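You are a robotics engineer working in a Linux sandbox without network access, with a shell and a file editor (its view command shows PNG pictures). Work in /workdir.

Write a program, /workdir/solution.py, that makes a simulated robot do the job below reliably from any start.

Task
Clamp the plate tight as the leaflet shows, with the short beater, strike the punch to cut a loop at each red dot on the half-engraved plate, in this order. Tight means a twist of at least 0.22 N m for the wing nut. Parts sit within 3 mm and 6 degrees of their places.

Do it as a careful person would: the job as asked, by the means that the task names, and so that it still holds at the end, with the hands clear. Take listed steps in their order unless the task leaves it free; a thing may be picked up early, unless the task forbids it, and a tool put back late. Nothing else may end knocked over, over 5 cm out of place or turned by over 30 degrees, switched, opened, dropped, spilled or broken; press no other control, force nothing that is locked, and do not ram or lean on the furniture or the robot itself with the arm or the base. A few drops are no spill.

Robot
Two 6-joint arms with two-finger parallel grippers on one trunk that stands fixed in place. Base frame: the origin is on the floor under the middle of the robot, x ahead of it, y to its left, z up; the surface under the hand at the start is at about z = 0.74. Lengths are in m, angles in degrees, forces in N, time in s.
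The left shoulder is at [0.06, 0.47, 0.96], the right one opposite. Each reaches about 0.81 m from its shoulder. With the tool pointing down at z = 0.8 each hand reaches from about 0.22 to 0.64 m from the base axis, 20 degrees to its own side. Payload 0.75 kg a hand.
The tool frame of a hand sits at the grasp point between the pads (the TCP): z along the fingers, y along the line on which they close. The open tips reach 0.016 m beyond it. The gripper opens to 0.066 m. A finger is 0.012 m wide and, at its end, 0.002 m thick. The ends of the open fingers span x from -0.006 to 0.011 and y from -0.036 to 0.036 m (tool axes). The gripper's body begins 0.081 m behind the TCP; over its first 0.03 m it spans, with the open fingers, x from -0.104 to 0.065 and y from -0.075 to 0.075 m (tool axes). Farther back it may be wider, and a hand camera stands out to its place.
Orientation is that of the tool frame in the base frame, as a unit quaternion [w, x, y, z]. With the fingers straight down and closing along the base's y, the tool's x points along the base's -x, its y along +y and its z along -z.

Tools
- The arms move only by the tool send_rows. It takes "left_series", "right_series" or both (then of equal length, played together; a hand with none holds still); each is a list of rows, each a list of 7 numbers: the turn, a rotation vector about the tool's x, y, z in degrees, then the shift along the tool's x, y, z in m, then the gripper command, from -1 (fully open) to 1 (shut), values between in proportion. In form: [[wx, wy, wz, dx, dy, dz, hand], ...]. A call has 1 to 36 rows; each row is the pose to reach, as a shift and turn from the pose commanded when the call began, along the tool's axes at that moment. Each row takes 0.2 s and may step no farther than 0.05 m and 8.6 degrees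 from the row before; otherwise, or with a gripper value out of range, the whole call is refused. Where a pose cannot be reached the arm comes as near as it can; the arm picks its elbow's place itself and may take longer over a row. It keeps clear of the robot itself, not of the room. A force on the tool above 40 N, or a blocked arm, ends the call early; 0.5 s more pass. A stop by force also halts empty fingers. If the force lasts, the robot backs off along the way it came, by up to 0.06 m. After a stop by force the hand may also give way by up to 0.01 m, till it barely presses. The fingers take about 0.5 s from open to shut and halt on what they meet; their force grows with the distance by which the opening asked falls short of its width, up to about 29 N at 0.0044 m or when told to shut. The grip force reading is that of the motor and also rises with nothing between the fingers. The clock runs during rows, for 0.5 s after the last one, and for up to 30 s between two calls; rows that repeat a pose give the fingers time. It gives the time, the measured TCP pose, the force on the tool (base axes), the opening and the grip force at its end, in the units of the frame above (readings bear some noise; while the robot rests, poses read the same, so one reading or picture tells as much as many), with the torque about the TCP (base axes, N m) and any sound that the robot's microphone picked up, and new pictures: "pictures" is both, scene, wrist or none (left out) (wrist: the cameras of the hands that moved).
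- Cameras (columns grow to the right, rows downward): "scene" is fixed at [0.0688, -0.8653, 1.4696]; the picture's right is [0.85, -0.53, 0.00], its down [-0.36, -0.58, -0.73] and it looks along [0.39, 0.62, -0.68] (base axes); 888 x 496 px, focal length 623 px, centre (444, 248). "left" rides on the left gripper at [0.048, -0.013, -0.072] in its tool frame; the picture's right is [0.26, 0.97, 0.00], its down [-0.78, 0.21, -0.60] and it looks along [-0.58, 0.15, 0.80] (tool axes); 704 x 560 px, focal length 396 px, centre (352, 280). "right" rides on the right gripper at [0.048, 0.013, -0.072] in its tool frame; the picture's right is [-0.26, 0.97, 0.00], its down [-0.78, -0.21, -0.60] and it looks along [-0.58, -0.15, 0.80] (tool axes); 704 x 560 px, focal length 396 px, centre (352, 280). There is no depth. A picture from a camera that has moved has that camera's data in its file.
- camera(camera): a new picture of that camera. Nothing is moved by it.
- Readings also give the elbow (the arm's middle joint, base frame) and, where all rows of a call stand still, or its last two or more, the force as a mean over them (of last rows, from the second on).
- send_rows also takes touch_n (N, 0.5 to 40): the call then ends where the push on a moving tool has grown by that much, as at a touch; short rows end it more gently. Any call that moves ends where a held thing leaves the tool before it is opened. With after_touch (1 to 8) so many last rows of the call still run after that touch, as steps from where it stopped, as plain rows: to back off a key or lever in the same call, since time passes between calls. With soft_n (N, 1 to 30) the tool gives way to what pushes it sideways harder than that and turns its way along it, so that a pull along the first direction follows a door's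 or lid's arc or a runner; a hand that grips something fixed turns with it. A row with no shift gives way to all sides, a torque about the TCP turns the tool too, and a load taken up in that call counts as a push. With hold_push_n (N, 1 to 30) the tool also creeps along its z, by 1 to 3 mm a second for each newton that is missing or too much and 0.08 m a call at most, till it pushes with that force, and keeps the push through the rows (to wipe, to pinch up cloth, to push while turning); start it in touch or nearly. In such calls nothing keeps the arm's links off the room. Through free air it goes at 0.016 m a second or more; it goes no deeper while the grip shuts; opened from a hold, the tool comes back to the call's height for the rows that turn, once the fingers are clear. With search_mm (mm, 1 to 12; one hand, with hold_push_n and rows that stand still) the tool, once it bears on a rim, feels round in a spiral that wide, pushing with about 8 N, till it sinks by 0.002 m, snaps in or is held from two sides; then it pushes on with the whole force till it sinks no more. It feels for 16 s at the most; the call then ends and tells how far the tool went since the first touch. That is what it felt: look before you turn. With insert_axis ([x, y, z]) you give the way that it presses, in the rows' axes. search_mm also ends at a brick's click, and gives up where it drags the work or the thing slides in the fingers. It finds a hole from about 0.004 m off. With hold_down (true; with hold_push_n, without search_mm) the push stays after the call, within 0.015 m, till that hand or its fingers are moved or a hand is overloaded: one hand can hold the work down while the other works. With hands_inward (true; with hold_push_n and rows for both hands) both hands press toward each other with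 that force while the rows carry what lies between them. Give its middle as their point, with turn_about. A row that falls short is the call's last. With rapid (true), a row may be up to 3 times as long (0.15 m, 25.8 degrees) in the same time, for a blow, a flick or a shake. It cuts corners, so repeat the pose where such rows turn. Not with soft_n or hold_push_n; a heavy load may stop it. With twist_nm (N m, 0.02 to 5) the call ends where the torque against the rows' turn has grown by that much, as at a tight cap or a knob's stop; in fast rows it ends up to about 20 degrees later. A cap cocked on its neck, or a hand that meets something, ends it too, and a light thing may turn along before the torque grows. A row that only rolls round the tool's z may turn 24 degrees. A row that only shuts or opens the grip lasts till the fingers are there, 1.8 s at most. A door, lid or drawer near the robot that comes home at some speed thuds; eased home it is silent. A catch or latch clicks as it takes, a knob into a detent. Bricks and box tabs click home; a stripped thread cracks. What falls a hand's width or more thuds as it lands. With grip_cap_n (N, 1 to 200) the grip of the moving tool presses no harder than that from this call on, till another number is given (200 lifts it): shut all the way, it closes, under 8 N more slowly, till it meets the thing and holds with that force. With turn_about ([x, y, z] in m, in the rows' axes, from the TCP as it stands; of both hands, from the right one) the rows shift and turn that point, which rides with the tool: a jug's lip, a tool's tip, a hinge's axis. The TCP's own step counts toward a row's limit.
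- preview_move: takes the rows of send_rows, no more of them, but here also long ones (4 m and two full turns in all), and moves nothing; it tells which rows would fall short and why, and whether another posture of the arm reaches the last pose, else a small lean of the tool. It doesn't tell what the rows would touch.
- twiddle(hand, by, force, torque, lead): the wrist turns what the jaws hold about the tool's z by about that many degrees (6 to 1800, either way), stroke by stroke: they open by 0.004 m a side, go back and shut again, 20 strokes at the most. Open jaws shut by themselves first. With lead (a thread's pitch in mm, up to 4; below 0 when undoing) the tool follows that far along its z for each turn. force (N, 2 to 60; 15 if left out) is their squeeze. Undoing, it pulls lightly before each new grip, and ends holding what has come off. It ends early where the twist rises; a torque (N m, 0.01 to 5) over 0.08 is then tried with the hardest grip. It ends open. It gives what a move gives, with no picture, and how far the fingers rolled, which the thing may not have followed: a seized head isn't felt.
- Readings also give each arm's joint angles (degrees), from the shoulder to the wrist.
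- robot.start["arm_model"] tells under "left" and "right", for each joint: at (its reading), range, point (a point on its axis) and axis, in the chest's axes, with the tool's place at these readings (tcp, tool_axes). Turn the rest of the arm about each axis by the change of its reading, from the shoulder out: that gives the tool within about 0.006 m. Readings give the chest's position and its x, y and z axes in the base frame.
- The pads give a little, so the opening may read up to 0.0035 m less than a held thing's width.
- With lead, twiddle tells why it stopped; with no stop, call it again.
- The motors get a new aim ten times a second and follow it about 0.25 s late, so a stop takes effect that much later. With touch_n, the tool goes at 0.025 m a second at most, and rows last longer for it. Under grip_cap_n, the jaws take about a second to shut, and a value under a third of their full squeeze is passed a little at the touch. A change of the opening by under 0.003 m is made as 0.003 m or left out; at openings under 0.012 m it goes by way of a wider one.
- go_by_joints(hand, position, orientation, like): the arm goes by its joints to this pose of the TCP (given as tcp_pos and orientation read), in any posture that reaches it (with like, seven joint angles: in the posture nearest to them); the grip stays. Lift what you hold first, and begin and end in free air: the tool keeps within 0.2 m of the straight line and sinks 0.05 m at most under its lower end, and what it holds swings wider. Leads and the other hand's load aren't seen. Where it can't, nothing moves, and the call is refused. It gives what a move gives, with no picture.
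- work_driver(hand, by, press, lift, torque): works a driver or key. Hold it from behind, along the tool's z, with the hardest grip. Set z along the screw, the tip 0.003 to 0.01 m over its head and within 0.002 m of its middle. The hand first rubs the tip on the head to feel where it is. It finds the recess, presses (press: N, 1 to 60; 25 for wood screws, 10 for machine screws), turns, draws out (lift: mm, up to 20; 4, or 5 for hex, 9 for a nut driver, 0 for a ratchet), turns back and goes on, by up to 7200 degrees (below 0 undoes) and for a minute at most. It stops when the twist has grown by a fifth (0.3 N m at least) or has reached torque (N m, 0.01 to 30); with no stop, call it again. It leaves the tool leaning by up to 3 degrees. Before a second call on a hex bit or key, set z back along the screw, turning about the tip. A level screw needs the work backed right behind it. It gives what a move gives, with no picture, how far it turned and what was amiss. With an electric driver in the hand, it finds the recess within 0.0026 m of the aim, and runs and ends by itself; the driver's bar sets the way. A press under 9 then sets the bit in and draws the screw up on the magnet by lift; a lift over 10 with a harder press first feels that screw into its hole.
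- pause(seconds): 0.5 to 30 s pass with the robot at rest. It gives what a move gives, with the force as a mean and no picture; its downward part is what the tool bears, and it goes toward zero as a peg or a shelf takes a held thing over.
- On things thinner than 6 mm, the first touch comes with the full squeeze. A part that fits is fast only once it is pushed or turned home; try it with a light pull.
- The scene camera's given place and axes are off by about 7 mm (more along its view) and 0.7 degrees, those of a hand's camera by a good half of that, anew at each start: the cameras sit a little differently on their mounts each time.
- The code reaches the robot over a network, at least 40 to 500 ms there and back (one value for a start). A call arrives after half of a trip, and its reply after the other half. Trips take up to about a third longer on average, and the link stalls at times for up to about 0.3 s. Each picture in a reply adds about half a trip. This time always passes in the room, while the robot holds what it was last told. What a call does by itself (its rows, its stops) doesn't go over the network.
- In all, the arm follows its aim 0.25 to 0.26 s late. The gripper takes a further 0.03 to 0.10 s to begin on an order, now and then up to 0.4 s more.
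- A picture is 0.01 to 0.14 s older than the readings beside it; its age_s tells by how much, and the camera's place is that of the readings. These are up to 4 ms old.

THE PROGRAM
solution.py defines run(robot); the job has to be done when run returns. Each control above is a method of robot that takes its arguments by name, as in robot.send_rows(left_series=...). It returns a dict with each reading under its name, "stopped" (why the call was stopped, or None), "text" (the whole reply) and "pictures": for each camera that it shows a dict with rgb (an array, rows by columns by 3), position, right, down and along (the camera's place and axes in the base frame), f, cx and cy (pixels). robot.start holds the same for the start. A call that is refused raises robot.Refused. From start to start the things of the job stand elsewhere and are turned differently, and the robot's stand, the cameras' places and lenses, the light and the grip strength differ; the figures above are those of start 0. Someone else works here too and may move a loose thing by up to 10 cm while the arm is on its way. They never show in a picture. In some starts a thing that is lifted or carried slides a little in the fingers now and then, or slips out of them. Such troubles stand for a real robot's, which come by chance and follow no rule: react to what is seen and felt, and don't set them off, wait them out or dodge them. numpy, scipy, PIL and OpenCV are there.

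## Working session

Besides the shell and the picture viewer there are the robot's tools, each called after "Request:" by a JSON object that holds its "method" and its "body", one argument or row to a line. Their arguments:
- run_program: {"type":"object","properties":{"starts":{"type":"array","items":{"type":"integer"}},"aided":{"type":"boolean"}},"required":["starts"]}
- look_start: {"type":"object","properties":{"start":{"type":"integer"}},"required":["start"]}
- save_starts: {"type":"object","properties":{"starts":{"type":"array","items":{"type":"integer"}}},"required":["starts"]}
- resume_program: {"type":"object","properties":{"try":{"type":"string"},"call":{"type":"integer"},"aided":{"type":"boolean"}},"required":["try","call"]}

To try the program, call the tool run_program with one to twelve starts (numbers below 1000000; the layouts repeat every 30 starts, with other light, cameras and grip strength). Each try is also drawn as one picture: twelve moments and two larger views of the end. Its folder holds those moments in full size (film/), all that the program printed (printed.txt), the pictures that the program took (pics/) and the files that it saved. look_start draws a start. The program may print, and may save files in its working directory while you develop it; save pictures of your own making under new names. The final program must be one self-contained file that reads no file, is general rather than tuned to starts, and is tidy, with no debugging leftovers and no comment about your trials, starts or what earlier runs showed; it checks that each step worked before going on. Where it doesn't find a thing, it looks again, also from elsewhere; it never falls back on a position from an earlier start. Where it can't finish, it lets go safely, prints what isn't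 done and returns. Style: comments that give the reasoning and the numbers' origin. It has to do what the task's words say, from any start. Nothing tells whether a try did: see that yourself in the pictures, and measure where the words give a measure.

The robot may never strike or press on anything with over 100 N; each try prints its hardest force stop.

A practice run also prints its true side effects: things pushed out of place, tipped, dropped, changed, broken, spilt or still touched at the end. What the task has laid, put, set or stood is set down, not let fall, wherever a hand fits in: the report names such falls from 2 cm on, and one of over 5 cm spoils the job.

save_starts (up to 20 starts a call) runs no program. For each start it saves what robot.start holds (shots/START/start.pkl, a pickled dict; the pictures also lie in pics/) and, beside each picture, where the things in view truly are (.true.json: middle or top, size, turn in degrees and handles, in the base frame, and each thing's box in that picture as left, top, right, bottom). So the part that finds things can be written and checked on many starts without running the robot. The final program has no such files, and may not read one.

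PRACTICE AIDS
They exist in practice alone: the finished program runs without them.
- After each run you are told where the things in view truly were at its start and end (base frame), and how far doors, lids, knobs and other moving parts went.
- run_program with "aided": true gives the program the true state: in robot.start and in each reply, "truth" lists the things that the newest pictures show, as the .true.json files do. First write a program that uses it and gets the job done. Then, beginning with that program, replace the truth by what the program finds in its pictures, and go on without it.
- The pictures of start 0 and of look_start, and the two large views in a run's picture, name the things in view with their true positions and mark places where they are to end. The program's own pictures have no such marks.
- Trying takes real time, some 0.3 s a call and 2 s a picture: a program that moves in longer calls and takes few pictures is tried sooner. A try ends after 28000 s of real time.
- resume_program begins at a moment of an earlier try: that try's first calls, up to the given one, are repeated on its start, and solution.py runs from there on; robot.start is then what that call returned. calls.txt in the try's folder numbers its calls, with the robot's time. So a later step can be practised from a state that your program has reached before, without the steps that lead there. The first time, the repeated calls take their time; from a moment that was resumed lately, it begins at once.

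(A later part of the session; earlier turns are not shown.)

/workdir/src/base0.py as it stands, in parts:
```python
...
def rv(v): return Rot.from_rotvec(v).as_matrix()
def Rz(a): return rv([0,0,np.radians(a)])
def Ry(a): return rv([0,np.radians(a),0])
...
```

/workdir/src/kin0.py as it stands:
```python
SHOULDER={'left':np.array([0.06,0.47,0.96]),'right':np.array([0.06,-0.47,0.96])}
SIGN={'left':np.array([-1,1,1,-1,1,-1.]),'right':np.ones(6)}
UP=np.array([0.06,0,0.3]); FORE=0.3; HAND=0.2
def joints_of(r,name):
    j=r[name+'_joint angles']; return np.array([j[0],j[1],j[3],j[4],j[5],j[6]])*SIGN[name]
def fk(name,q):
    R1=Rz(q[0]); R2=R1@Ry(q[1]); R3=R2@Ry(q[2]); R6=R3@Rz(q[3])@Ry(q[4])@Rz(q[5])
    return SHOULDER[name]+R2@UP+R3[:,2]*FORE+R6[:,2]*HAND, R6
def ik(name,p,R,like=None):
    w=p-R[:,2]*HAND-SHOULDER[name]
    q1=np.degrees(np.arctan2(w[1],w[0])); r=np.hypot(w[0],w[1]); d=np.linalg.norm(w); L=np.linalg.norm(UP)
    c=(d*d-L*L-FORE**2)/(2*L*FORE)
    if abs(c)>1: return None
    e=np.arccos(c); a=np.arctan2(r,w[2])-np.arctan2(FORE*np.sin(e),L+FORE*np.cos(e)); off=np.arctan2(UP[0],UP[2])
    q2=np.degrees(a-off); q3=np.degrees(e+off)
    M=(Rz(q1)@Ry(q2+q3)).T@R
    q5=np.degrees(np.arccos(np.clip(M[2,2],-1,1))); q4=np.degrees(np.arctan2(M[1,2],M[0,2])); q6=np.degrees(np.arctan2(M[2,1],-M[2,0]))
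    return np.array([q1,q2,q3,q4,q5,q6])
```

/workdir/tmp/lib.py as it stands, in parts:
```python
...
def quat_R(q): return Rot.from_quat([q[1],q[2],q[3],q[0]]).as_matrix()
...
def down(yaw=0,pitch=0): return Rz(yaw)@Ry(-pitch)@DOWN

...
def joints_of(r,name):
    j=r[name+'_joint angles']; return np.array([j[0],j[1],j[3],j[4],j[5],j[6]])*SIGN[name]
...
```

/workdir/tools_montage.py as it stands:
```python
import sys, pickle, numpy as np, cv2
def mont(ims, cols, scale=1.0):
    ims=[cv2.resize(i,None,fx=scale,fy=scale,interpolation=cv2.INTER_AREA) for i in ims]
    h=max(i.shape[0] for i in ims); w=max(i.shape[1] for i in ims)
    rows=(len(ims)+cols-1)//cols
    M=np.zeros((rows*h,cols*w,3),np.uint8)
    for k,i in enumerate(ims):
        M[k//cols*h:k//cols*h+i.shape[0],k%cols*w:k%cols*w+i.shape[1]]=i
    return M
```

```bash
cd /workdir; sed -i 's/UP=np.array(\[0.06,0,0.3\])/UP=np.array([0.05955,0,0.3])/' src/kin0.py; cat >> src/kin0.py <<'E'
LO=np.array([-175,-104,2,-175,-105,-175.]); HI=np.array([175,70,178,175,126,175.])
def okq(q,m=2): return q is not None and (q>LO+m).all() and (q<HI-m).all() and q[2]>22
class Arm1(Arm0):
    def __init__(s,robot,name,log):
        super().__init__(robot,name); s.log=log; s.q=ik(name,s.p,s.R)
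    def goq(s,q,n=None,hold=0,g=None,**kw):
        q=np.array(q,float)
        if g is not None: s.g=g
        p1,R1=fk(s.name,q)
        if n is None:
            n=max(1,int(np.ceil(max(np.linalg.norm(p1-s.p)/0.03,np.abs(q-s.q).max()/6,np.degrees(Rot.from_matrix(s.R.T@R1).magnitude())/6))))
        rows=[]
        for k in list(range(1,n+1))+[n]*hold:
            p,R=fk(s.name,s.q+(q-s.q)*k/n)
            rows.append([float(x) for x in [*np.degrees(Rot.from_matrix(s.R.T@R).as_rotvec()),*(s.R.T@(p-s.p)),s.g]])
        s.last=s.robot.send_rows(**{s.name+'_series':rows},**kw)
        s.q,s.p,s.R=q,p1,R1
        s.log.append(dict(arm=s.name,q=q.copy(),r=s.last,n=n))
        if s.last['stopped']: print('STOP',s.last['stopped'])
        return s.last
    def go(s,p,R,**kw):
        q=ik(s.name,np.array(p,float),R)
        if not okq(q): print('unreachable',p,q); return None
        return s.goq(q,**kw)
E
cat src/base0.py src/kin0.py > solution.py; cp solution.py tmp/lib.py; cat >> solution.py <<'E'
def run(robot):
    log=[]
    L=Arm1(robot,'left',log); R=Arm1(robot,'right',log)
    L.go([0.36,0.35,1.0],down(-20))
    rng=np.random.default_rng(0)
    R.go([0.45,-0.2,0.95],down(35,10))
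    for rep in range(2):
        q0=R.q.copy()
        for d in [0.1]*8+[-0.1]*16+[0.1]*12:
            R.goq(R.q+d*np.array([1,1,1,2,2,2]))
        r=robot.pause(seconds=3); log.append(dict(arm='right',q=R.q.copy(),r=r,n=0))
        for k in range(25):
            R.goq(q0+rng.normal(size=6)*rng.choice([0.3,1,3]),hold=int(rng.choice([0,0,3])))
            if k%5==0:
                r=robot.pause(seconds=2); log.append(dict(arm='right',q=R.q.copy(),r=r,n=0))
        R.go([0.35,-0.4,0.9],down(10,0))
    R.go([0.45,-0.2,1.0],down(20,20))
    R.go([0.62,-0.16,0.95],down(10,40),pictures='wrist')
    R.go([0.62,-0.13,0.90],down(10,40),pictures='wrist')
    R.go([0.62,-0.03,0.90],down(15,45),pictures='wrist')
    R.go([0.62,0.02,0.97],down(15,50),pictures='wrist')
    R.go([0.45,-0.2,1.0],down(20,20))
    pickle.dump(log,open('log.pkl','wb'))
E
```

```text
(no output)
```

Request:
{"method": "run_program", "body": {
  "starts": [0]
}}

```text
start 0: the program crashed; ended at 0 s after 0 calls; force stops 0; side effects: none; picture: runs/005_start0/film.png
truly, at the start (base frame, m): round anvil middle [0.483, 0.41, 0.749], turned 123.0 degrees; leather ring middle [0.564, 0.164, 0.749], turned -102.0 degrees; half-engraved plate middle [0.346, 0.258, 0.754], turned 12.0 degrees; heel post middle [0.38, -0.269, 0.76], turned 9.0 degrees; clamp strap middle [0.64, -0.111, 0.746], turned -93.0 degrees; heel post middle [0.537, -0.372, 0.76], turned -109.0 degrees; clamp strap middle [0.428, -0.374, 0.746], turned -41.0 degrees; heel post middle [0.569, -0.452, 0.76], turned 179.0 degrees; clamp strap middle [0.637, -0.264, 0.746], turned 113.0 degrees; wing nut middle [0.639, -0.187, 0.747], turned -19.0 degrees; wing nut middle [0.269, -0.146, 0.747], turned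 73.0 degrees; wing nut middle [0.535, -0.246, 0.747], turned -152.0 degrees; short beater middle [0.464, -0.569, 0.762], turned -176.0 degrees
truly, at the end (base frame, m): round anvil middle [0.483, 0.41, 0.749], turned 123.0 degrees; leather ring middle [0.564, 0.164, 0.749], turned -102.0 degrees; half-engraved plate middle [0.346, 0.258, 0.754], turned 12.0 degrees; heel post middle [0.38, -0.269, 0.76], turned 9.0 degrees; clamp strap middle [0.64, -0.111, 0.746], turned -93.0 degrees; heel post middle [0.537, -0.372, 0.76], turned -109.0 degrees; clamp strap middle [0.428, -0.374, 0.746], turned -41.0 degrees; heel post middle [0.569, -0.452, 0.76], turned 179.0 degrees; clamp strap middle [0.637, -0.264, 0.746], turned 113.0 degrees; wing nut middle [0.639, -0.187, 0.747], turned -19.0 degrees; wing nut middle [0.269, -0.146, 0.747], turned 73.0 degrees; wing nut middle [0.535, -0.246, 0.747], turned -152.0 degrees; short beater middle [0.464, -0.569, 0.762], turned -176.0 degrees
Traceback (most recent call last):
  File "solution.py", line 76, in run
    L.go([0.36,0.35,1.0],down(-20))
    ~~~~^^^^^^^^^^^^^^^^^^^^^^^^^^^
  File "solution.py", line 72, in go
    return s.goq(q,**kw)
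           ~~~~~^^^^^^^^
  File "solution.py", line 59, in goq
    n=max(1,int(np.ceil(max(np.linalg.norm(p1-s.p)/0.03,np.abs(q-s.q).max()/6,np.degrees(Rot.from_matrix(s.R.T@R1).magnitude())/6))))
                                                               ~^~~~
TypeError: unsupported operand type(s) for -: 'float' and 'NoneType'
```

```bash
cd /workdir; sed -i 's/s.log=log; s.q=ik(name,s.p,s.R)/s.log=log; s.q=joints_of(robot.start,name)/' src/kin0.py solution.py tmp/lib.py
```

```text
(no output)
```

Request:
{"method": "run_program", "body": {
  "starts": [0],
  "aided": true
}}

```text
start 0: the program ran to its end; ended at 186 s after 143 calls; force stops 0; side effects: none; picture: runs/006_start0/film.png
truly, at the start (base frame, m): round anvil middle [0.483, 0.41, 0.749], turned 123.0 degrees; leather ring middle [0.564, 0.164, 0.749], turned -102.0 degrees; half-engraved plate middle [0.346, 0.258, 0.754], turned 12.0 degrees; heel post middle [0.38, -0.269, 0.76], turned 9.0 degrees; clamp strap middle [0.64, -0.111, 0.746], turned -93.0 degrees; heel post middle [0.537, -0.372, 0.76], turned -109.0 degrees; clamp strap middle [0.428, -0.374, 0.746], turned -41.0 degrees; heel post middle [0.569, -0.452, 0.76], turned 179.0 degrees; clamp strap middle [0.637, -0.264, 0.746], turned 113.0 degrees; wing nut middle [0.639, -0.187, 0.747], turned -19.0 degrees; wing nut middle [0.269, -0.146, 0.747], turned 73.0 degrees; wing nut middle [0.535, -0.246, 0.747], turned -152.0 degrees; short beater middle [0.464, -0.569, 0.762], turned -176.0 degrees
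truly, at the end (base frame, m): round anvil middle [0.483, 0.41, 0.749], turned 123.0 degrees; leather ring middle [0.564, 0.164, 0.749], turned -102.0 degrees; half-engraved plate middle [0.346, 0.258, 0.754], turned 12.0 degrees; heel post middle [0.38, -0.269, 0.76], turned 9.0 degrees; clamp strap middle [0.64, -0.111, 0.746], turned -93.0 degrees; heel post middle [0.537, -0.372, 0.76], turned -109.0 degrees; clamp strap middle [0.428, -0.374, 0.746], turned -41.0 degrees; heel post middle [0.569, -0.452, 0.76], turned 179.0 degrees; clamp strap middle [0.637, -0.264, 0.746], turned 113.0 degrees; wing nut middle [0.639, -0.187, 0.747], turned -19.0 degrees; wing nut middle [0.269, -0.146, 0.747], turned 73.0 degrees; wing nut middle [0.535, -0.246, 0.747], turned -152.0 degrees; short beater middle [0.464, -0.569, 0.762], turned -176.0 degrees; leaflet middle [0.801, -0.128, 0.873], turned -94.0 degrees
unreachable [0.62, 0.02, 0.97] None
```

```bash
cd /workdir/tmp; cat > fr.py <<'E'
from lib import *
import sys
log=pickle.load(open(sys.argv[1],'rb'))
np.set_printoptions(linewidth=200,suppress=True,precision=2)
prev=None
for e in log[:72]:
    n=e['arm']; r=e['r']; P=np.array(r[n+'_tcp_pos']); RR=quat_R(r[n+'_orientation'])
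    q=joints_of(r,n)
    dq=e['q']-prev if prev is not None else 0*q; prev=e['q']
    print(n[0],e['n'],round(r['time_s'],1),'dq',dq,'err',q-e['q'],'F',r[n+'_ft_force'], ((P-fk(n,e['q'])[0])*1000).round(1))
E
python3 fr.py ../runs/006_start0/log.pkl; cd ..; ls runs/006_start0/pics; python3 -c "
import cv2,glob
from tools_montage import *
ims=[cv2.imread(f)[::-1,::-1] for f in sorted(glob.glob('runs/006_start0/pics/*_right.png'))[1:]]
cv2.imwrite('tmp/a.png',mont(ims,2,1.3))
"
```

```text
l 16 3.9 dq [-0. -0.  0. -0.  0. -0.] err [ 0.4   0.78 -0.27 -1.1   0.29  0.7 ] F [7.1, -3.5, 2.2] [ 0.5 -1.8 -2.4]
r 9 6.4 dq [ 56.47  23.79 -20.83   0.06 -12.96   1.45] err [-0.17 -0.51 -0.54 -0.36  0.55  0.45] F [1.3, 1.5, 2.4] [ 1.7 -1.2  6.5]
r 1 7.3 dq [0.1 0.1 0.1 0.2 0.2 0.2] err [ 0.03 -0.51 -0.04 -0.56 -0.15  0.35] F [1.6, 1.4, 3.4] [ 1.9 -1.   4.5]
r 1 8.3 dq [0.1 0.1 0.1 0.2 0.2 0.2] err [ 0.03 -0.41 -0.14 -0.46  0.05  0.15] F [-2.8, -2.4, 0.0] [ 1.1 -0.7  4.2]
r 1 9.3 dq [0.1 0.1 0.1 0.2 0.2 0.2] err [-0.07 -0.31 -0.14 -0.36  0.25 -0.05] F [-2.4, -2.3, 0.4] [ 1.  -1.5  3.6]
r 1 10.2 dq [0.1 0.1 0.1 0.2 0.2 0.2] err [-0.07 -0.41 -0.24 -0.56 -0.05 -0.15] F [2.9, 1.0, 3.2] [ 2.2 -1.2  4.6]
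r 1 11.2 dq [0.1 0.1 0.1 0.2 0.2 0.2] err [-0.07 -0.31 -0.24 -0.56  0.15  0.15] F [-3.6, -2.3, -0.2] [ 2.1 -1.5  4. ]
r 1 12.1 dq [0.1 0.1 0.1 0.2 0.2 0.2] err [ 0.03 -0.41 -0.14 -0.36 -0.05  0.15] F [-0.2, 0.3, 2.3] [ 1.7 -0.4  4.4]
r 1 13.0 dq [0.1 0.1 0.1 0.2 0.2 0.2] err [ 0.03 -0.31 -0.24 -0.36 -0.05  0.05] F [-2.4, -2.3, 1.2] [ 2.  -0.   4.4]
r 1 13.9 dq [0.1 0.1 0.1 0.2 0.2 0.2] err [-0.07 -0.31 -0.34 -0.26  0.05 -0.05] F [-1.7, -1.7, 1.7] [ 2.2 -0.1  4.7]
r 1 14.9 dq [-0.1 -0.1 -0.1 -0.2 -0.2 -0.2] err [ 0.03 -0.21 -0.24 -0.16  0.25  0.15] F [0.5, -0.6, 2.0] [ 0.4 -0.   3. ]
r 1 15.8 dq [-0.1 -0.1 -0.1 -0.2 -0.2 -0.2] err [ 0.13 -0.11 -0.14  0.04  0.35  0.35] F [-1.9, -0.4, 0.4] [-1.3  0.5  1.5]
r 1 16.8 dq [-0.1 -0.1 -0.1 -0.2 -0.2 -0.2] err [ 0.23 -0.01 -0.04 -0.26  0.45  0.55] F [-4.6, -3.1, -0.1] [-2.   0.1  0. ]
r 1 17.7 dq [-0.1 -0.1 -0.1 -0.2 -0.2 -0.2] err [ 0.23  0.09  0.06 -0.26  0.35  0.15] F [-1.8, -1.3, 0.3] [-1.9  0.1 -1.1]
r 1 18.6 dq [-0.1 -0.1 -0.1 -0.2 -0.2 -0.2] err [ 0.23  0.19  0.16 -0.26  0.25  0.35] F [-3.0, -0.8, -0.8] [-2.  -0.  -2.4]
r 1 19.5 dq [-0.1 -0.1 -0.1 -0.2 -0.2 -0.2] err [ 0.23  0.29  0.26 -0.26  0.45  0.55] F [-3.8, -1.9, -1.2] [-2.9 -0.6 -3.9]
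r 1 20.4 dq [-0.1 -0.1 -0.1 -0.2 -0.2 -0.2] err [ 0.13  0.39  0.26 -0.06  0.25  0.05] F [-0.5, 0.1, -0.6] [-2.3 -0.2 -4.6]
r 1 21.5 dq [-0.1 -0.1 -0.1 -0.2 -0.2 -0.2] err [0.13 0.49 0.26 0.04 0.15 0.05] F [-2.9, -1.9, -1.5] [-2.5 -0.4 -5.7]
r 1 22.4 dq [-0.1 -0.1 -0.1 -0.2 -0.2 -0.2] err [ 0.23  0.59  0.16 -0.16  0.45  0.25] F [-4.1, -3.1, -2.1] [-2.7 -0.3 -5.6]
r 1 23.4 dq [-0.1 -0.1 -0.1 -0.2 -0.2 -0.2] err [0.13 0.69 0.16 0.04 0.45 0.35] F [-4.2, -2.3, -1.8] [-2.7 -0.2 -6.8]
r 1 24.3 dq [-0.1 -0.1 -0.1 -0.2 -0.2 -0.2] err [ 0.23  0.79  0.26 -0.06  0.35  0.15] F [-1.6, -0.6, -2.6] [-3.   0.  -7.9]
r 1 25.3 dq [-0.1 -0.1 -0.1 -0.2 -0.2 -0.2] err [ 0.33  0.89  0.26 -0.36  0.45  0.35] F [-1.7, -1.4, -1.0] [-3.  -0.3 -8.8]
r 1 26.2 dq [-0.1 -0.1 -0.1 -0.2 -0.2 -0.2] err [ 0.23  0.99  0.16 -0.16  0.25  0.45] F [-2.6, -1.3, -3.5] [-2.3 -0.1 -9.1]
r 1 27.2 dq [-0.1 -0.1 -0.1 -0.2 -0.2 -0.2] err [ 0.23  1.09  0.06 -0.36  0.45  0.35] F [-2.2, -2.2, -2.7] [-2.2 -0.2 -9.3]
r 1 28.1 dq [-0.1 -0.1 -0.1 -0.2 -0.2 -0.2] err [ 0.33  1.19  0.06 -0.46  0.45  0.55] F [1.3, 0.5, -0.9] [ -2.4   0.3 -10.3]
r 1 29.0 dq [-0.1 -0.1 -0.1 -0.2 -0.2 -0.2] err [ 0.43  1.19  0.16 -0.46  0.35  0.75] F [1.8, 2.2, -1.4] [ -2.8   0.5 -11.2]
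r 1 30.0 dq [0.1 0.1 0.1 0.2 0.2 0.2] err [ 0.23  1.09  0.06 -0.36  0.05  0.25] F [-1.3, -0.3, -2.0] [-0.7 -0.1 -9.3]
r 1 30.9 dq [0.1 0.1 0.1 0.2 0.2 0.2] err [ 0.03  0.99 -0.04 -0.56  0.05  0.05] F [-1.7, -0.7, -2.6] [ 0.8 -0.8 -7.6]
r 1 31.8 dq [0.1 0.1 0.1 0.2 0.2 0.2] err [ 0.03  0.89 -0.14 -0.36  0.25  0.15] F [-0.7, -0.9, -2.7] [ 0.8 -0.9 -6.4]
r 1 32.8 dq [0.1 0.1 0.1 0.2 0.2 0.2] err [-0.07  0.79 -0.24 -0.56  0.05  0.05] F [4.2, 2.3, 0.8] [ 2.2 -0.9 -4.8]
r 1 33.7 dq [0.1 0.1 0.1 0.2 0.2 0.2] err [-0.07  0.69 -0.34 -0.36  0.15 -0.15] F [1.4, 0.5, -0.7] [ 1.9 -1.  -3.5]
r 1 34.6 dq [0.1 0.1 0.1 0.2 0.2 0.2] err [-0.07  0.59 -0.34 -0.46  0.15  0.25] F [1.7, 0.7, -0.7] [ 1.9 -1.  -2.5]
r 1 35.5 dq [0.1 0.1 0.1 0.2 0.2 0.2] err [-0.17  0.49 -0.44 -0.36 -0.05  0.05] F [3.6, 1.9, 1.4] [ 3.  -0.8 -1.3]
r 1 36.5 dq [0.1 0.1 0.1 0.2 0.2 0.2] err [-0.07  0.39 -0.34 -0.56  0.15  0.05] F [1.1, -0.1, 0.8] [ 2.  -1.3 -1.3]
r 1 37.4 dq [0.1 0.1 0.1 0.2 0.2 0.2] err [-0.07  0.29 -0.24 -0.56 -0.05 -0.15] F [3.3, 1.3, 1.5] [ 2.1 -1.4 -0.9]
r 1 38.4 dq [0.1 0.1 0.1 0.2 0.2 0.2] err [-0.07  0.19 -0.14 -0.56 -0.05  0.15] F [-0.1, 0.0, -0.2] [ 2.3 -1.5 -0.3]
r 1 39.3 dq [0.1 0.1 0.1 0.2 0.2 0.2] err [-0.07  0.09 -0.24 -0.56  0.05 -0.05] F [2.7, 1.4, 1.9] [ 2.8 -1.2  0.9]
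r 1 40.2 dq [0.1 0.1 0.1 0.2 0.2 0.2] err [ 0.13 -0.01 -0.34 -0.76 -0.05  0.45] F [1.3, 0.6, 0.7] [ 2.2 -0.2  1.8]
r 0 43.9 dq [0. 0. 0. 0. 0. 0.] err [ 0.13 -0.01 -0.14 -0.76 -0.05  0.45] F [1.2, 0.9, 0.8] [ 1.5 -0.5  1. ]
r 1 44.9 dq [-0.27 -0.53  0.24 -0.7  -1.34 -0.44] err [ 0.2   0.52 -0.38 -0.07  0.68  0.19] F [2.8, 1.9, 1.1] [-1.3  1.1 -2.5]
r 0 47.6 dq [0. 0. 0. 0. 0. 0.] err [ 0.2   0.52 -0.28 -0.27  0.28  0.19] F [3.5, 3.4, 0.9] [-0.2  0.7 -2.9]
r 1 48.5 dq [ 0.82 -0.57 -1.91 -0.73  0.58 -2.69] err [-0.12  1.09  0.43 -0.24  0.11  0.38] F [-1.3, -0.8, -4.2] [ -0.9  -2.8 -11.5]
r 1 49.5 dq [-2.19 -0.03  0.72  0.31  0.37  3.37] err [ 0.37  1.12 -0.4  -0.55  0.24  0.31] F [0.5, 0.6, -2.1] [-0.5  2.1 -7. ]
r 2 51.3 dq [ 5.35 -1.26  1.6   3.03 -0.13 -3.27] err [ 0.03  1.69 -0.29 -0.67  0.27  0.38] F [8.9, 6.6, 0.9] [  1.5  -1.3 -12.1]
r 3 52.6 dq [-5.47  2.66 -4.08 -3.34 -0.76  3.85] err [ 0.4  -0.17  0.29 -0.04  0.23 -0.17] F [-6.5, -5.5, -1.0] [-3.5  1.5 -0.6]
r 1 53.5 dq [ 1.48 -0.86  2.99  0.86  0.93 -2.  ] err [-0.08  0.89 -0.4  -0.5  -0.4   0.53] F [4.7, 2.4, 1.3] [ 3.8  0.  -4.6]
r 0 56.3 dq [0. 0. 0. 0. 0. 0.] err [ 0.02  0.89 -0.3  -0.4  -0.1   0.23] F [3.5, 2.1, 1.0] [ 2.4 -0.1 -5.4]
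r 1 57.2 dq [ 0.3   0.43  0.12 -0.33 -0.01  0.97] err [ 0.03  0.46 -0.32 -0.37  0.01  0.16] F [1.8, 1.4, 0.6] [ 2.  -0.3 -1.8]
r 1 58.2 dq [ 0.91  0.12 -1.29  0.09  0.22 -1.88] err [ 0.01  0.33  0.17 -0.46  0.09  0.64] F [-4.3, -3.7, -2.6] [-0.  -1.9 -3.8]
r 1 59.2 dq [-0.03  1.73 -2.34 -1.98 -1.97 -2.22] err [ 0.04 -0.3   0.31 -0.28  0.66  0.46] F [-6.3, -4.2, 0.6] [-2.1 -2.6  1. ]
r 2 60.3 dq [-1.79 -1.76  3.29  3.57  2.63  4.14] err [ 0.32  1.36 -0.48 -0.55 -0.07  0.02] F [7.7, 4.9, 0.0] [ 1.1  1.9 -9.1]
r 1 61.8 dq [ 0.55  0.35  1.26 -2.2   0.5  -1.95] err [-0.12  1.01 -0.34 -0.25  0.03  0.57] F [6.0, 3.5, -0.1] [ 2.2 -0.6 -6.1]
r 0 64.6 dq [0. 0. 0. 0. 0. 0.] err [-0.12  1.01 -0.34 -0.25  0.03  0.57] F [3.9, 3.3, -0.2] [ 1.7 -0.7 -6.3]
r 1 66.1 dq [ 0.23 -0.67 -0.4   0.67 -2.01  1.21] err [-0.25  1.68  0.06 -0.22  0.44 -0.24] F [2.5, 1.5, -1.7] [ -0.7  -3.8 -13.9]
r 2 67.2 dq [-4.11  1.88  1.14  3.83 -2.07  5.18] err [ 0.16 -0.3  -0.78 -0.45  0.61 -0.12] F [0.9, 0.5, 2.7] [2.  0.8 6.8]
r 3 69.2 dq [ 5.41 -2.32 -2.48 -3.63  3.3  -4.91] err [-0.15  1.82 -0.1  -0.21  0.42  0.19] F [1.0, 0.1, -5.7] [  0.1  -2.2 -14. ]
r 1 70.1 dq [-2.92 -0.97  1.24  0.74 -1.2  -1.24] err [ 0.37  2.09 -1.24 -0.45  1.21  0.33] F [7.8, 5.6, 0.0] [  0.1   2.2 -10.5]
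r 1 71.0 dq [ 0.96  1.19 -0.32 -1.66  0.28  0.9 ] err [-0.09  0.91 -0.83 -0.09  0.73 -0.17] F [4.0, 2.5, 0.8] [ 1.3 -0.4 -2.8]
r 0 73.8 dq [0. 0. 0. 0. 0. 0.] err [ 0.01  0.81 -0.73 -0.19  0.63 -0.07] F [4.8, 1.6, 2.0] [ 1.2  0.1 -3.1]
r 1 74.7 dq [ 0.31  0.42  0.51 -0.08  1.31  0.9 ] err [ 0.    0.39 -0.53 -0.4   0.03  0.02] F [3.5, 2.2, -0.1] [ 2.9  0.2 -0.4]
r 1 75.6 dq [ 0.43  0.03 -0.44  0.78 -1.85 -0.77] err [-0.12  0.35  0.01 -0.49  0.78  0.29] F [-2.1, -2.5, -1.4] [-0.7 -3.7 -3.3]
r 1 76.6 dq [-1.77  0.02 -0.82 -1.05 -0.61  0.31] err [ 0.45  0.33 -0.07 -0.23  0.89  0.18] F [-5.7, -3.6, -1.7] [-3.9  1.1 -2.4]
r 1 78.1 dq [ 1.82 -0.26  0.88  1.45  1.39 -0.98] err [-0.17  0.6  -0.35 -0.48 -0.2   0.46] F [4.8, 3.3, 0.6] [ 3.6 -0.7 -2.8]
r 1 79.6 dq [ 0.62  1.28  0.8   0.73  0.61 -0.37] err [ 0.01 -0.38 -0.35 -0.51 -0.21  0.43] F [0.6, 1.1, 2.7] [3.5 0.2 5.6]
r 0 82.3 dq [0. 0. 0. 0. 0. 0.] err [ 0.01 -0.28 -0.25 -0.51 -0.21  0.43] F [1.2, -0.5, 2.5] [2.7 0.1 4.5]
r 1 83.9 dq [-1.13 -2.08 -0.03 -1.44 -0.87  0.23] err [ 0.34  1.69 -0.22 -0.27  0.26  0.1 ] F [5.0, 2.5, -1.5] [ -1.2   1.7 -12.5]
r 1 85.4 dq [ 0.1  -0.68 -0.78  0.18 -1.27 -1.55] err [ 0.24  1.98  0.16 -0.36  0.33  0.35] F [0.8, 0.4, -4.4] [ -2.4  -0.6 -17.4]
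r 1 86.4 dq [-0.29  0.96 -0.54  1.92  1.14  2.48] err [ 0.33  1.02  0.2  -0.48 -0.2  -0.14] F [-2.9, -1.1, -3.4] [-0.9  0.4 -9.6]
r 1 88.0 dq [ 1.94  1.45  1.3  -1.77  0.97  0.28] err [-0.12 -0.33 -0.51 -0.31 -0.37 -0.02] F [1.2, 0.0, 1.1] [4.1 0.4 5.2]
r 8 90.5 dq [-22.75 -21.69  37.12  -0.11  -8.33   3.55] err [ 0.33  0.97 -0.23  0.2   0.07 -0.07] F [7.0, 1.2, -0.8] [ 0.1  2.5 -3.5]
r 1 91.4 dq [0.1 0.1 0.1 0.2 0.2 0.2] err [ 0.13  0.67 -0.13  0.   -0.23  0.03] F [7.0, 1.2, -0.5] [ 0.7  1.1 -2.8]
r 1 92.4 dq [0.1 0.1 0.1 0.2 0.2 0.2] err [ 0.03  0.57 -0.13  0.   -0.43 -0.27] F [4.7, 1.0, -1.9] [ 1.6  0.8 -1.9]
000_left.json
000_left.png
000_right.json
000_right.png
000_scene.json
000_scene.png
167_right.json
167_right.png
168_right.json
168_right.png
169_right.json
169_right.png
```

View /workdir/tmp/a.png

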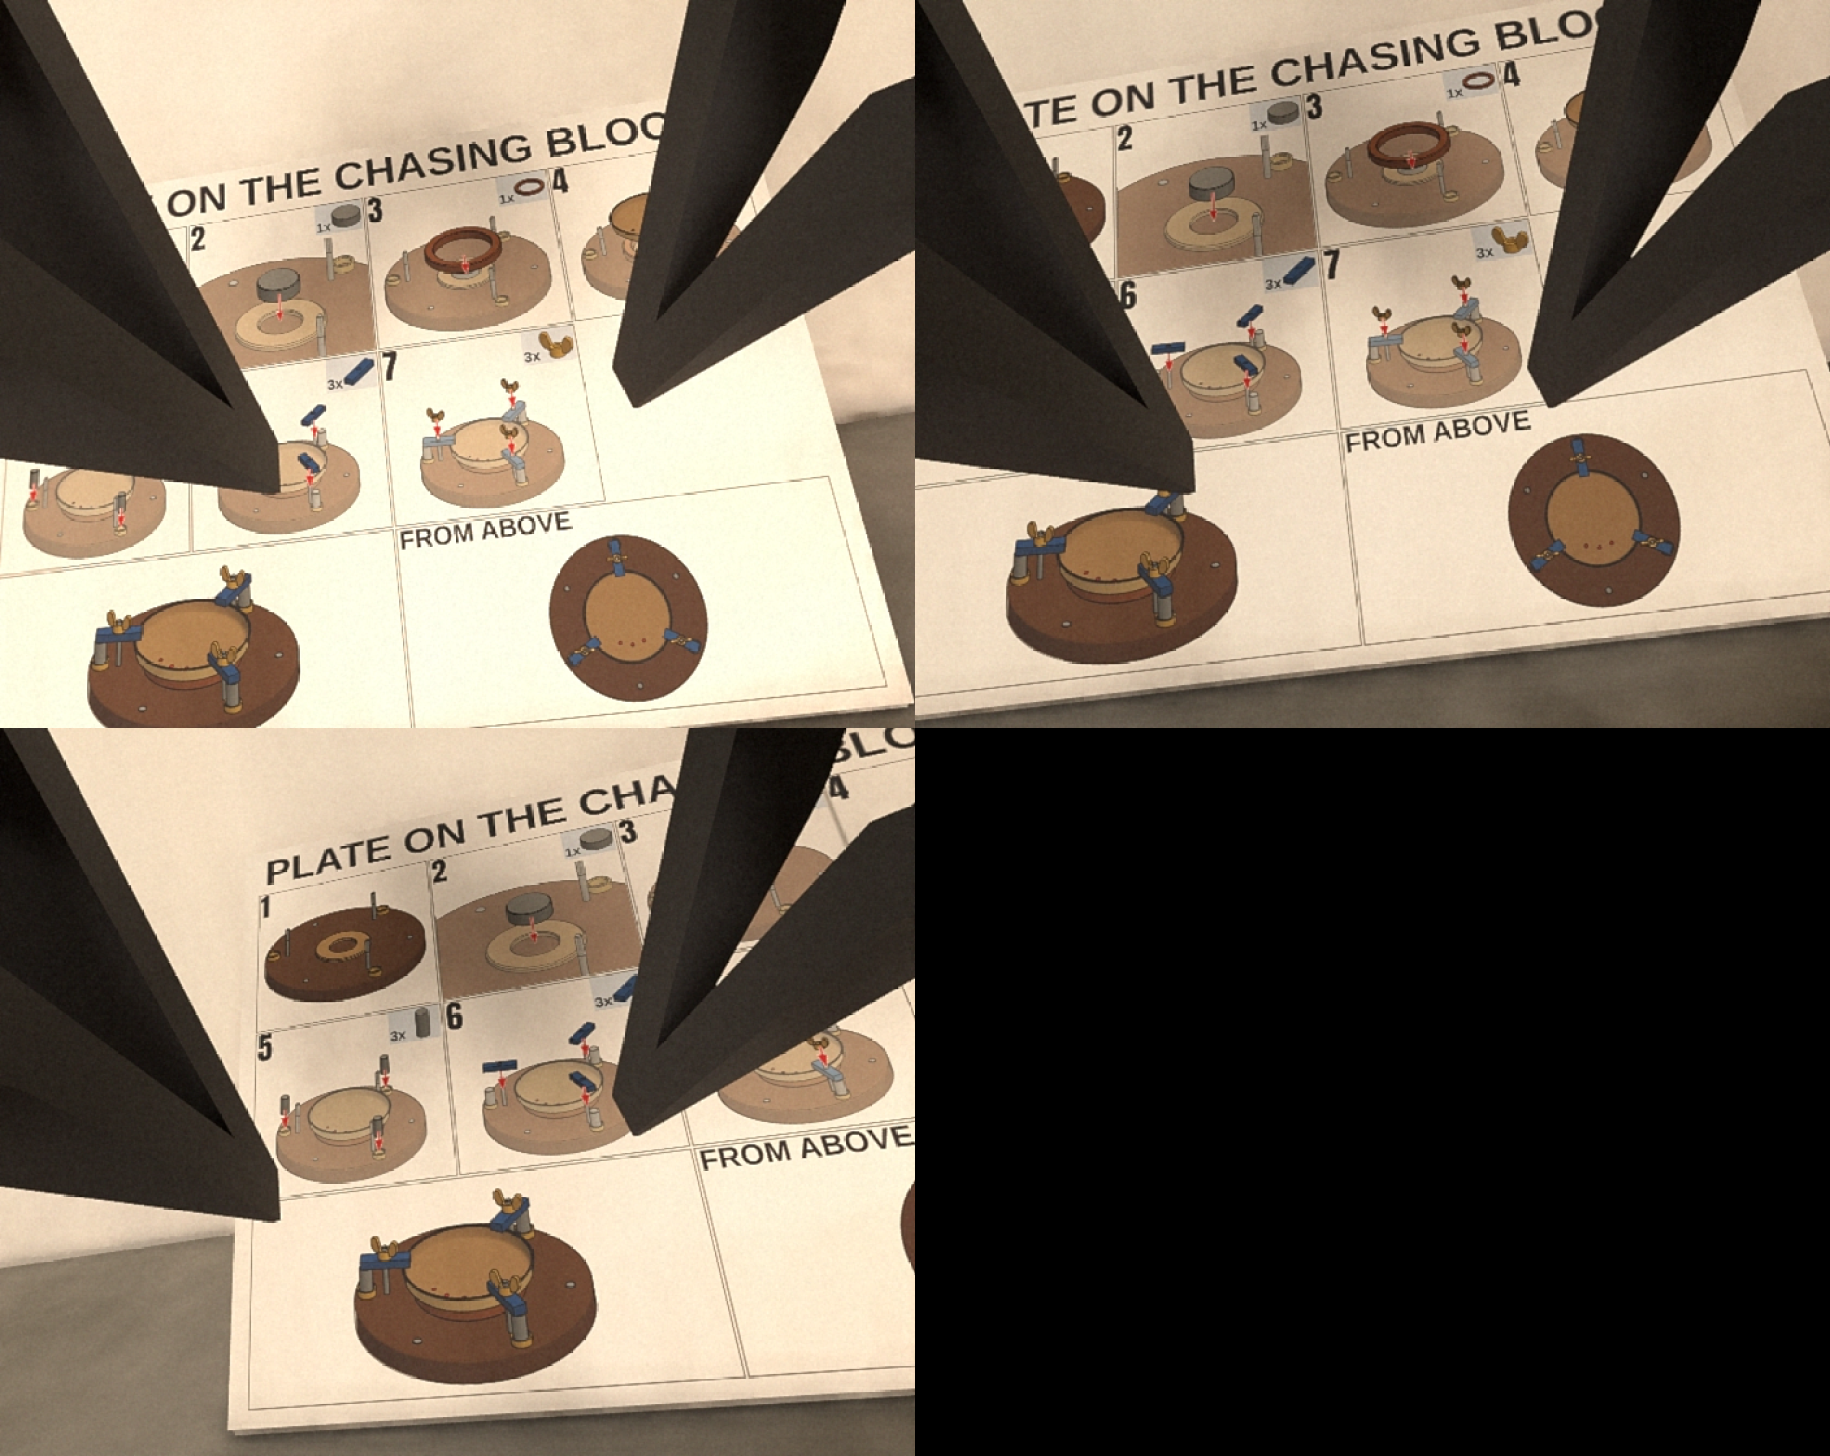

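```bash
cd /workdir
cat src/base0.py src/kin0.py > solution.py; cat >> solution.py <<'E'
CAM={'left':(np.array([0.048,-0.013,-0.072]),np.array([-0.576,0.153,0.803])),'right':(np.array([0.048,0.013,-0.072]),np.array([-0.576,-0.153,0.803]))}
def run(robot):
    log=[]
    L=Arm1(robot,'left',log); R=Arm1(robot,'right',log)
    rng=np.random.default_rng(1)
    L.go([0.33,0.4,1.0],down(-10))
    for A in (R,L):
        k=0
        while k<26:
            yaw=(45 if A is R else -55)+rng.uniform(-80,80); 
            T=rv(np.radians([*rng.normal(size=2)*17,0]))@Rz((45 if A is R else -55))@Ry(-5)@Rz(-(45 if A is R else -55))@down(yaw)
            tgt=np.array([0.45,-0.04,0.77])+[*rng.normal(size=2)*0.03,0]
            d=rng.uniform(0.2,0.38)
            p=tgt-T@CAM[A.name][1]*d-T@CAM[A.name][0]
            q=ik(A.name,p,T)
            if not okq(q) or p[2]<0.89 or p[0]>0.55 or p[0]<0.2 or T[2,2]>-0.75 or abs(q[3])>70 or q[4]<20: continue
            A.goq(q,pictures='wrist',hold=2); k+=1
        A.go([0.33,0.4 if A is L else -0.4,1.0],down(0))
    for e in log: e['r']=dict(e['r'])
    pickle.dump(log,open('log.pkl','wb'))
E
```

```text
(no output)
```

Request:
{"method": "run_program", "body": {
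  "starts": [0,30,1],
  "aided": true
}}

```text
start 0: the program ran to its end; ended at 192 s after 55 calls; force stops 0; side effects: none; picture: runs/007_start0/film.png
truly, at the start (base frame, m): round anvil middle [0.483, 0.41, 0.749], turned 123.0 degrees; leather ring middle [0.564, 0.164, 0.749], turned -102.0 degrees; half-engraved plate middle [0.346, 0.258, 0.754], turned 12.0 degrees; heel post middle [0.38, -0.269, 0.76], turned 9.0 degrees; clamp strap middle [0.64, -0.111, 0.746], turned -93.0 degrees; heel post middle [0.537, -0.372, 0.76], turned -109.0 degrees; clamp strap middle [0.428, -0.374, 0.746], turned -41.0 degrees; heel post middle [0.569, -0.452, 0.76], turned 179.0 degrees; clamp strap middle [0.637, -0.264, 0.746], turned 113.0 degrees; wing nut middle [0.639, -0.187, 0.747], turned -19.0 degrees; wing nut middle [0.269, -0.146, 0.747], turned 73.0 degrees; wing nut middle [0.535, -0.246, 0.747], turned -152.0 degrees; short beater middle [0.464, -0.569, 0.762], turned -176.0 degrees
truly, at the end (base frame, m): leather ring middle [0.564, 0.164, 0.749], turned -102.0 degrees; half-engraved plate middle [0.346, 0.258, 0.754], turned 12.0 degrees; heel post middle [0.38, -0.269, 0.76], turned 9.0 degrees; clamp strap middle [0.64, -0.111, 0.746], turned -93.0 degrees; heel post middle [0.537, -0.372, 0.76], turned -109.0 degrees; clamp strap middle [0.428, -0.374, 0.746], turned -41.0 degrees; heel post middle [0.569, -0.452, 0.76], turned 179.0 degrees; clamp strap middle [0.637, -0.264, 0.746], turned 113.0 degrees; wing nut middle [0.639, -0.187, 0.747], turned -19.0 degrees; wing nut middle [0.269, -0.146, 0.747], turned 73.0 degrees; wing nut middle [0.535, -0.246, 0.747], turned -152.0 degrees; short beater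 middle [0.464, -0.569, 0.762], turned -176.0 degrees; teal punch middle [0.669, 0.343, 0.806], turned -96.0 degrees

start 30: the program ran to its end; ended at 195 s after 55 calls; force stops 0; side effects: none; picture: runs/007_start30/film.png
truly, at the start (base frame, m): round anvil middle [0.483, 0.41, 0.749], turned 123.0 degrees; leather ring middle [0.564, 0.164, 0.749], turned -102.0 degrees; half-engraved plate middle [0.346, 0.258, 0.754], turned 12.0 degrees; heel post middle [0.38, -0.269, 0.76], turned 9.0 degrees; clamp strap middle [0.64, -0.111, 0.746], turned -93.0 degrees; heel post middle [0.537, -0.372, 0.76], turned -109.0 degrees; clamp strap middle [0.428, -0.374, 0.746], turned -41.0 degrees; heel post middle [0.569, -0.452, 0.76], turned 179.0 degrees; clamp strap middle [0.637, -0.264, 0.746], turned 113.0 degrees; wing nut middle [0.639, -0.187, 0.747], turned -19.0 degrees; wing nut middle [0.535, -0.246, 0.747], turned -152.0 degrees; short beater middle [0.464, -0.569, 0.762], turned -176.0 degrees
truly, at the end (base frame, m): round anvil middle [0.483, 0.41, 0.749], turned 123.0 degrees; leather ring middle [0.564, 0.164, 0.749], turned -102.0 degrees; half-engraved plate middle [0.346, 0.258, 0.754], turned 12.0 degrees; heel post middle [0.38, -0.269, 0.76], turned 9.0 degrees; clamp strap middle [0.64, -0.111, 0.746], turned -93.0 degrees; heel post middle [0.537, -0.372, 0.76], turned -109.0 degrees; clamp strap middle [0.428, -0.374, 0.746], turned -41.0 degrees; heel post middle [0.569, -0.452, 0.76], turned 179.0 degrees; clamp strap middle [0.637, -0.264, 0.746], turned 113.0 degrees; wing nut middle [0.639, -0.187, 0.747], turned -19.0 degrees; wing nut middle [0.269, -0.146, 0.747], turned 73.0 degrees; wing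 nut middle [0.535, -0.246, 0.747], turned -152.0 degrees; short beater middle [0.464, -0.569, 0.762], turned -176.0 degrees; teal punch middle [0.669, 0.343, 0.806], turned -96.0 degrees; punch stand middle [0.67, 0.346, 0.761], turned -96.0 degrees

start 1: the program ran to its end; ended at 198 s after 55 calls; force stops 0; side effects: none; picture: runs/007_start1/film.png
truly, at the start (base frame, m): round anvil middle [0.417, 0.453, 0.749], turned -31.0 degrees; leather ring middle [0.619, 0.245, 0.749], turned -95.0 degrees; half-engraved plate middle [0.355, 0.283, 0.754], turned -86.0 degrees; heel post middle [0.444, -0.333, 0.76], turned -159.0 degrees; clamp strap middle [0.611, -0.185, 0.746], turned 166.0 degrees; heel post middle [0.489, -0.391, 0.76], turned -163.0 degrees; clamp strap middle [0.596, -0.394, 0.746], turned 93.0 degrees; heel post middle [0.45, -0.209, 0.76], turned 127.0 degrees; clamp strap middle [0.377, -0.21, 0.746], turned 131.0 degrees; wing nut middle [0.305, -0.162, 0.747], turned 159.0 degrees; wing nut middle [0.539, -0.281, 0.747], turned -21.0 degrees; wing nut middle [0.303, -0.249, 0.747], turned -102.0 degrees; short beater middle [0.439, -0.469, 0.762], turned 7.0 degrees
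truly, at the end (base frame, m): round anvil middle [0.417, 0.453, 0.749], turned -31.0 degrees; leather ring middle [0.619, 0.245, 0.749], turned -95.0 degrees; half-engraved plate middle [0.355, 0.283, 0.754], turned -86.0 degrees; heel post middle [0.444, -0.333, 0.76], turned -159.0 degrees; clamp strap middle [0.611, -0.185, 0.746], turned 166.0 degrees; heel post middle [0.489, -0.391, 0.76], turned -163.0 degrees; clamp strap middle [0.596, -0.394, 0.746], turned 93.0 degrees; heel post middle [0.45, -0.209, 0.76], turned 127.0 degrees; clamp strap middle [0.377, -0.21, 0.746], turned 131.0 degrees; wing nut middle [0.305, -0.162, 0.747], turned 159.0 degrees; wing nut middle [0.539, -0.281, 0.747], turned -21.0 degrees; wing nut middle [0.303, -0.249, 0.747], turned -102.0 degrees; short beater middle [0.439, -0.469, 0.762], turned 7.0 degrees; teal punch middle [0.649, 0.387, 0.806], turned -91.0 degrees; punch stand middle [0.65, 0.39, 0.761], turned -91.0 degrees
```

```bash
cd /workdir; python3 -c "
import cv2,glob,pickle
from tools_montage import *
log=[e for e in pickle.load(open('runs/007_start0/log.pkl','rb')) if e['r']['pictures']]
ims=[]
for k,e in enumerate(log):
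    im=e['r']['pictures'][e['arm']]['rgb'][:,:,::-1].copy(); cv2.putText(im,str(k),(10,50),0,1.6,(0,255,255),3); ims.append(im)
cv2.imwrite('tmp/a.png',mont(ims[:20],5,0.54))
"; df -h . | tail -1; du -sh runs
```

```text
/dev/vda        252G  1.9G   80G   3% /
317M	runs
```

View /workdir/tmp/a.png

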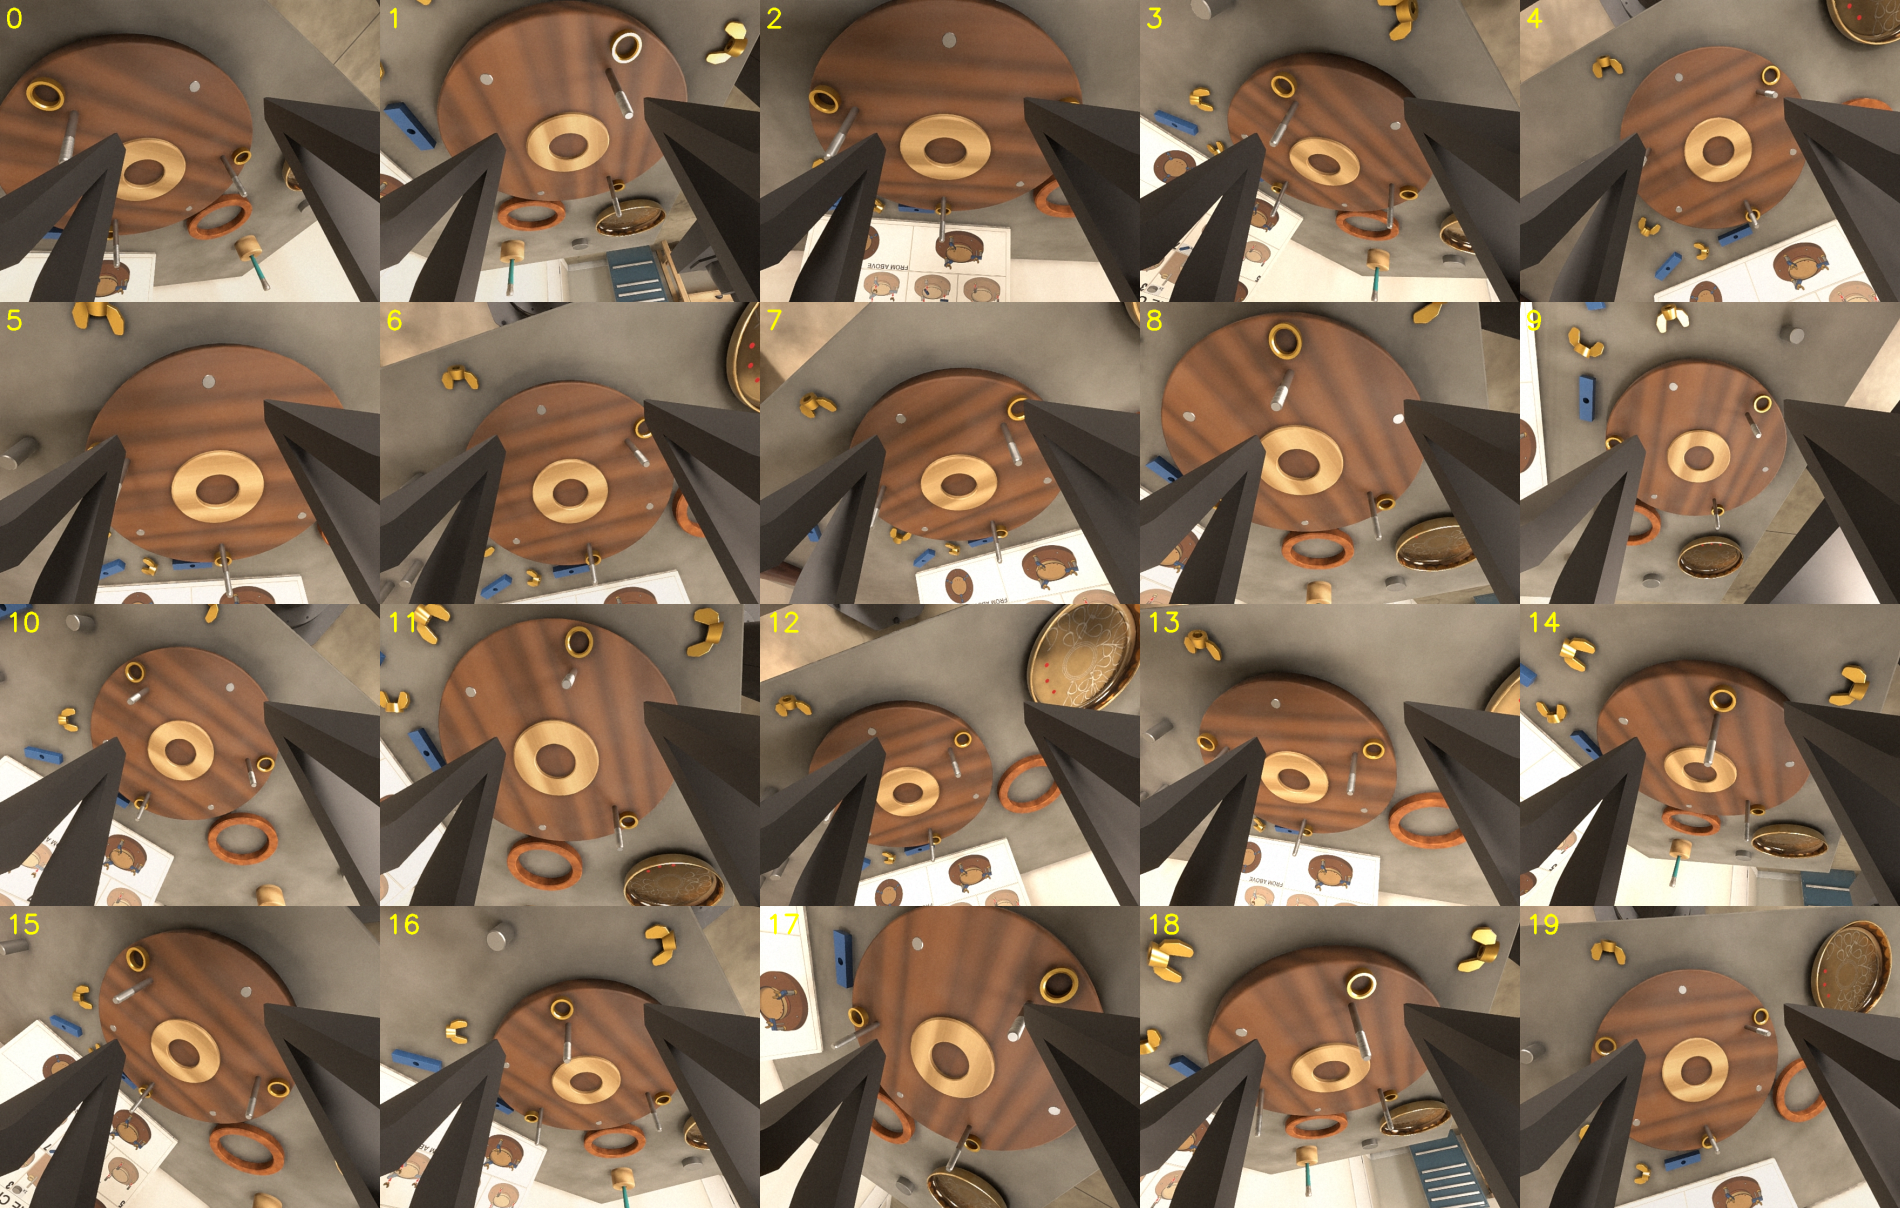

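```bash
cd /workdir; cat > tmp/grid.py <<'E'
import cv2,numpy as np
def grid(im,s=1.5,step=50,o=(0,0)):
    im=cv2.resize(im,None,fx=s,fy=s,interpolation=cv2.INTER_CUBIC)
    for x in range(-(-o[0]//step)*step,o[0]+int(im.shape[1]/s),step):
        X=int((x-o[0]+.5)*s); cv2.line(im,(X,0),(X,8),(0,255,255),1); cv2.putText(im,str(x),(X+2,18),0,0.4,(0,255,255),1)
    for y in range(-(-o[1]//step)*step,o[1]+int(im.shape[0]/s),step):
        Y=int((y-o[1]+.5)*s); cv2.line(im,(0,Y),(8,Y),(0,255,255),1); cv2.putText(im,str(y),(10,Y+4),0,0.4,(0,255,255),1)
    return im
E
cp tools_montage.py tmp/; python3 -c "
import cv2,glob,pickle
from tools_montage import *
log=[e for e in pickle.load(open('runs/007_start0/log.pkl','rb')) if e['r']['pictures']]
ims=[log[k]['r']['pictures'][log[k]['arm']]['rgb'][:,:,::-1].copy() for k in (10,15,8,17)]
cv2.imwrite('tmp/a.png',mont(ims,2,1.0))
"
```

```text
(no output)
```

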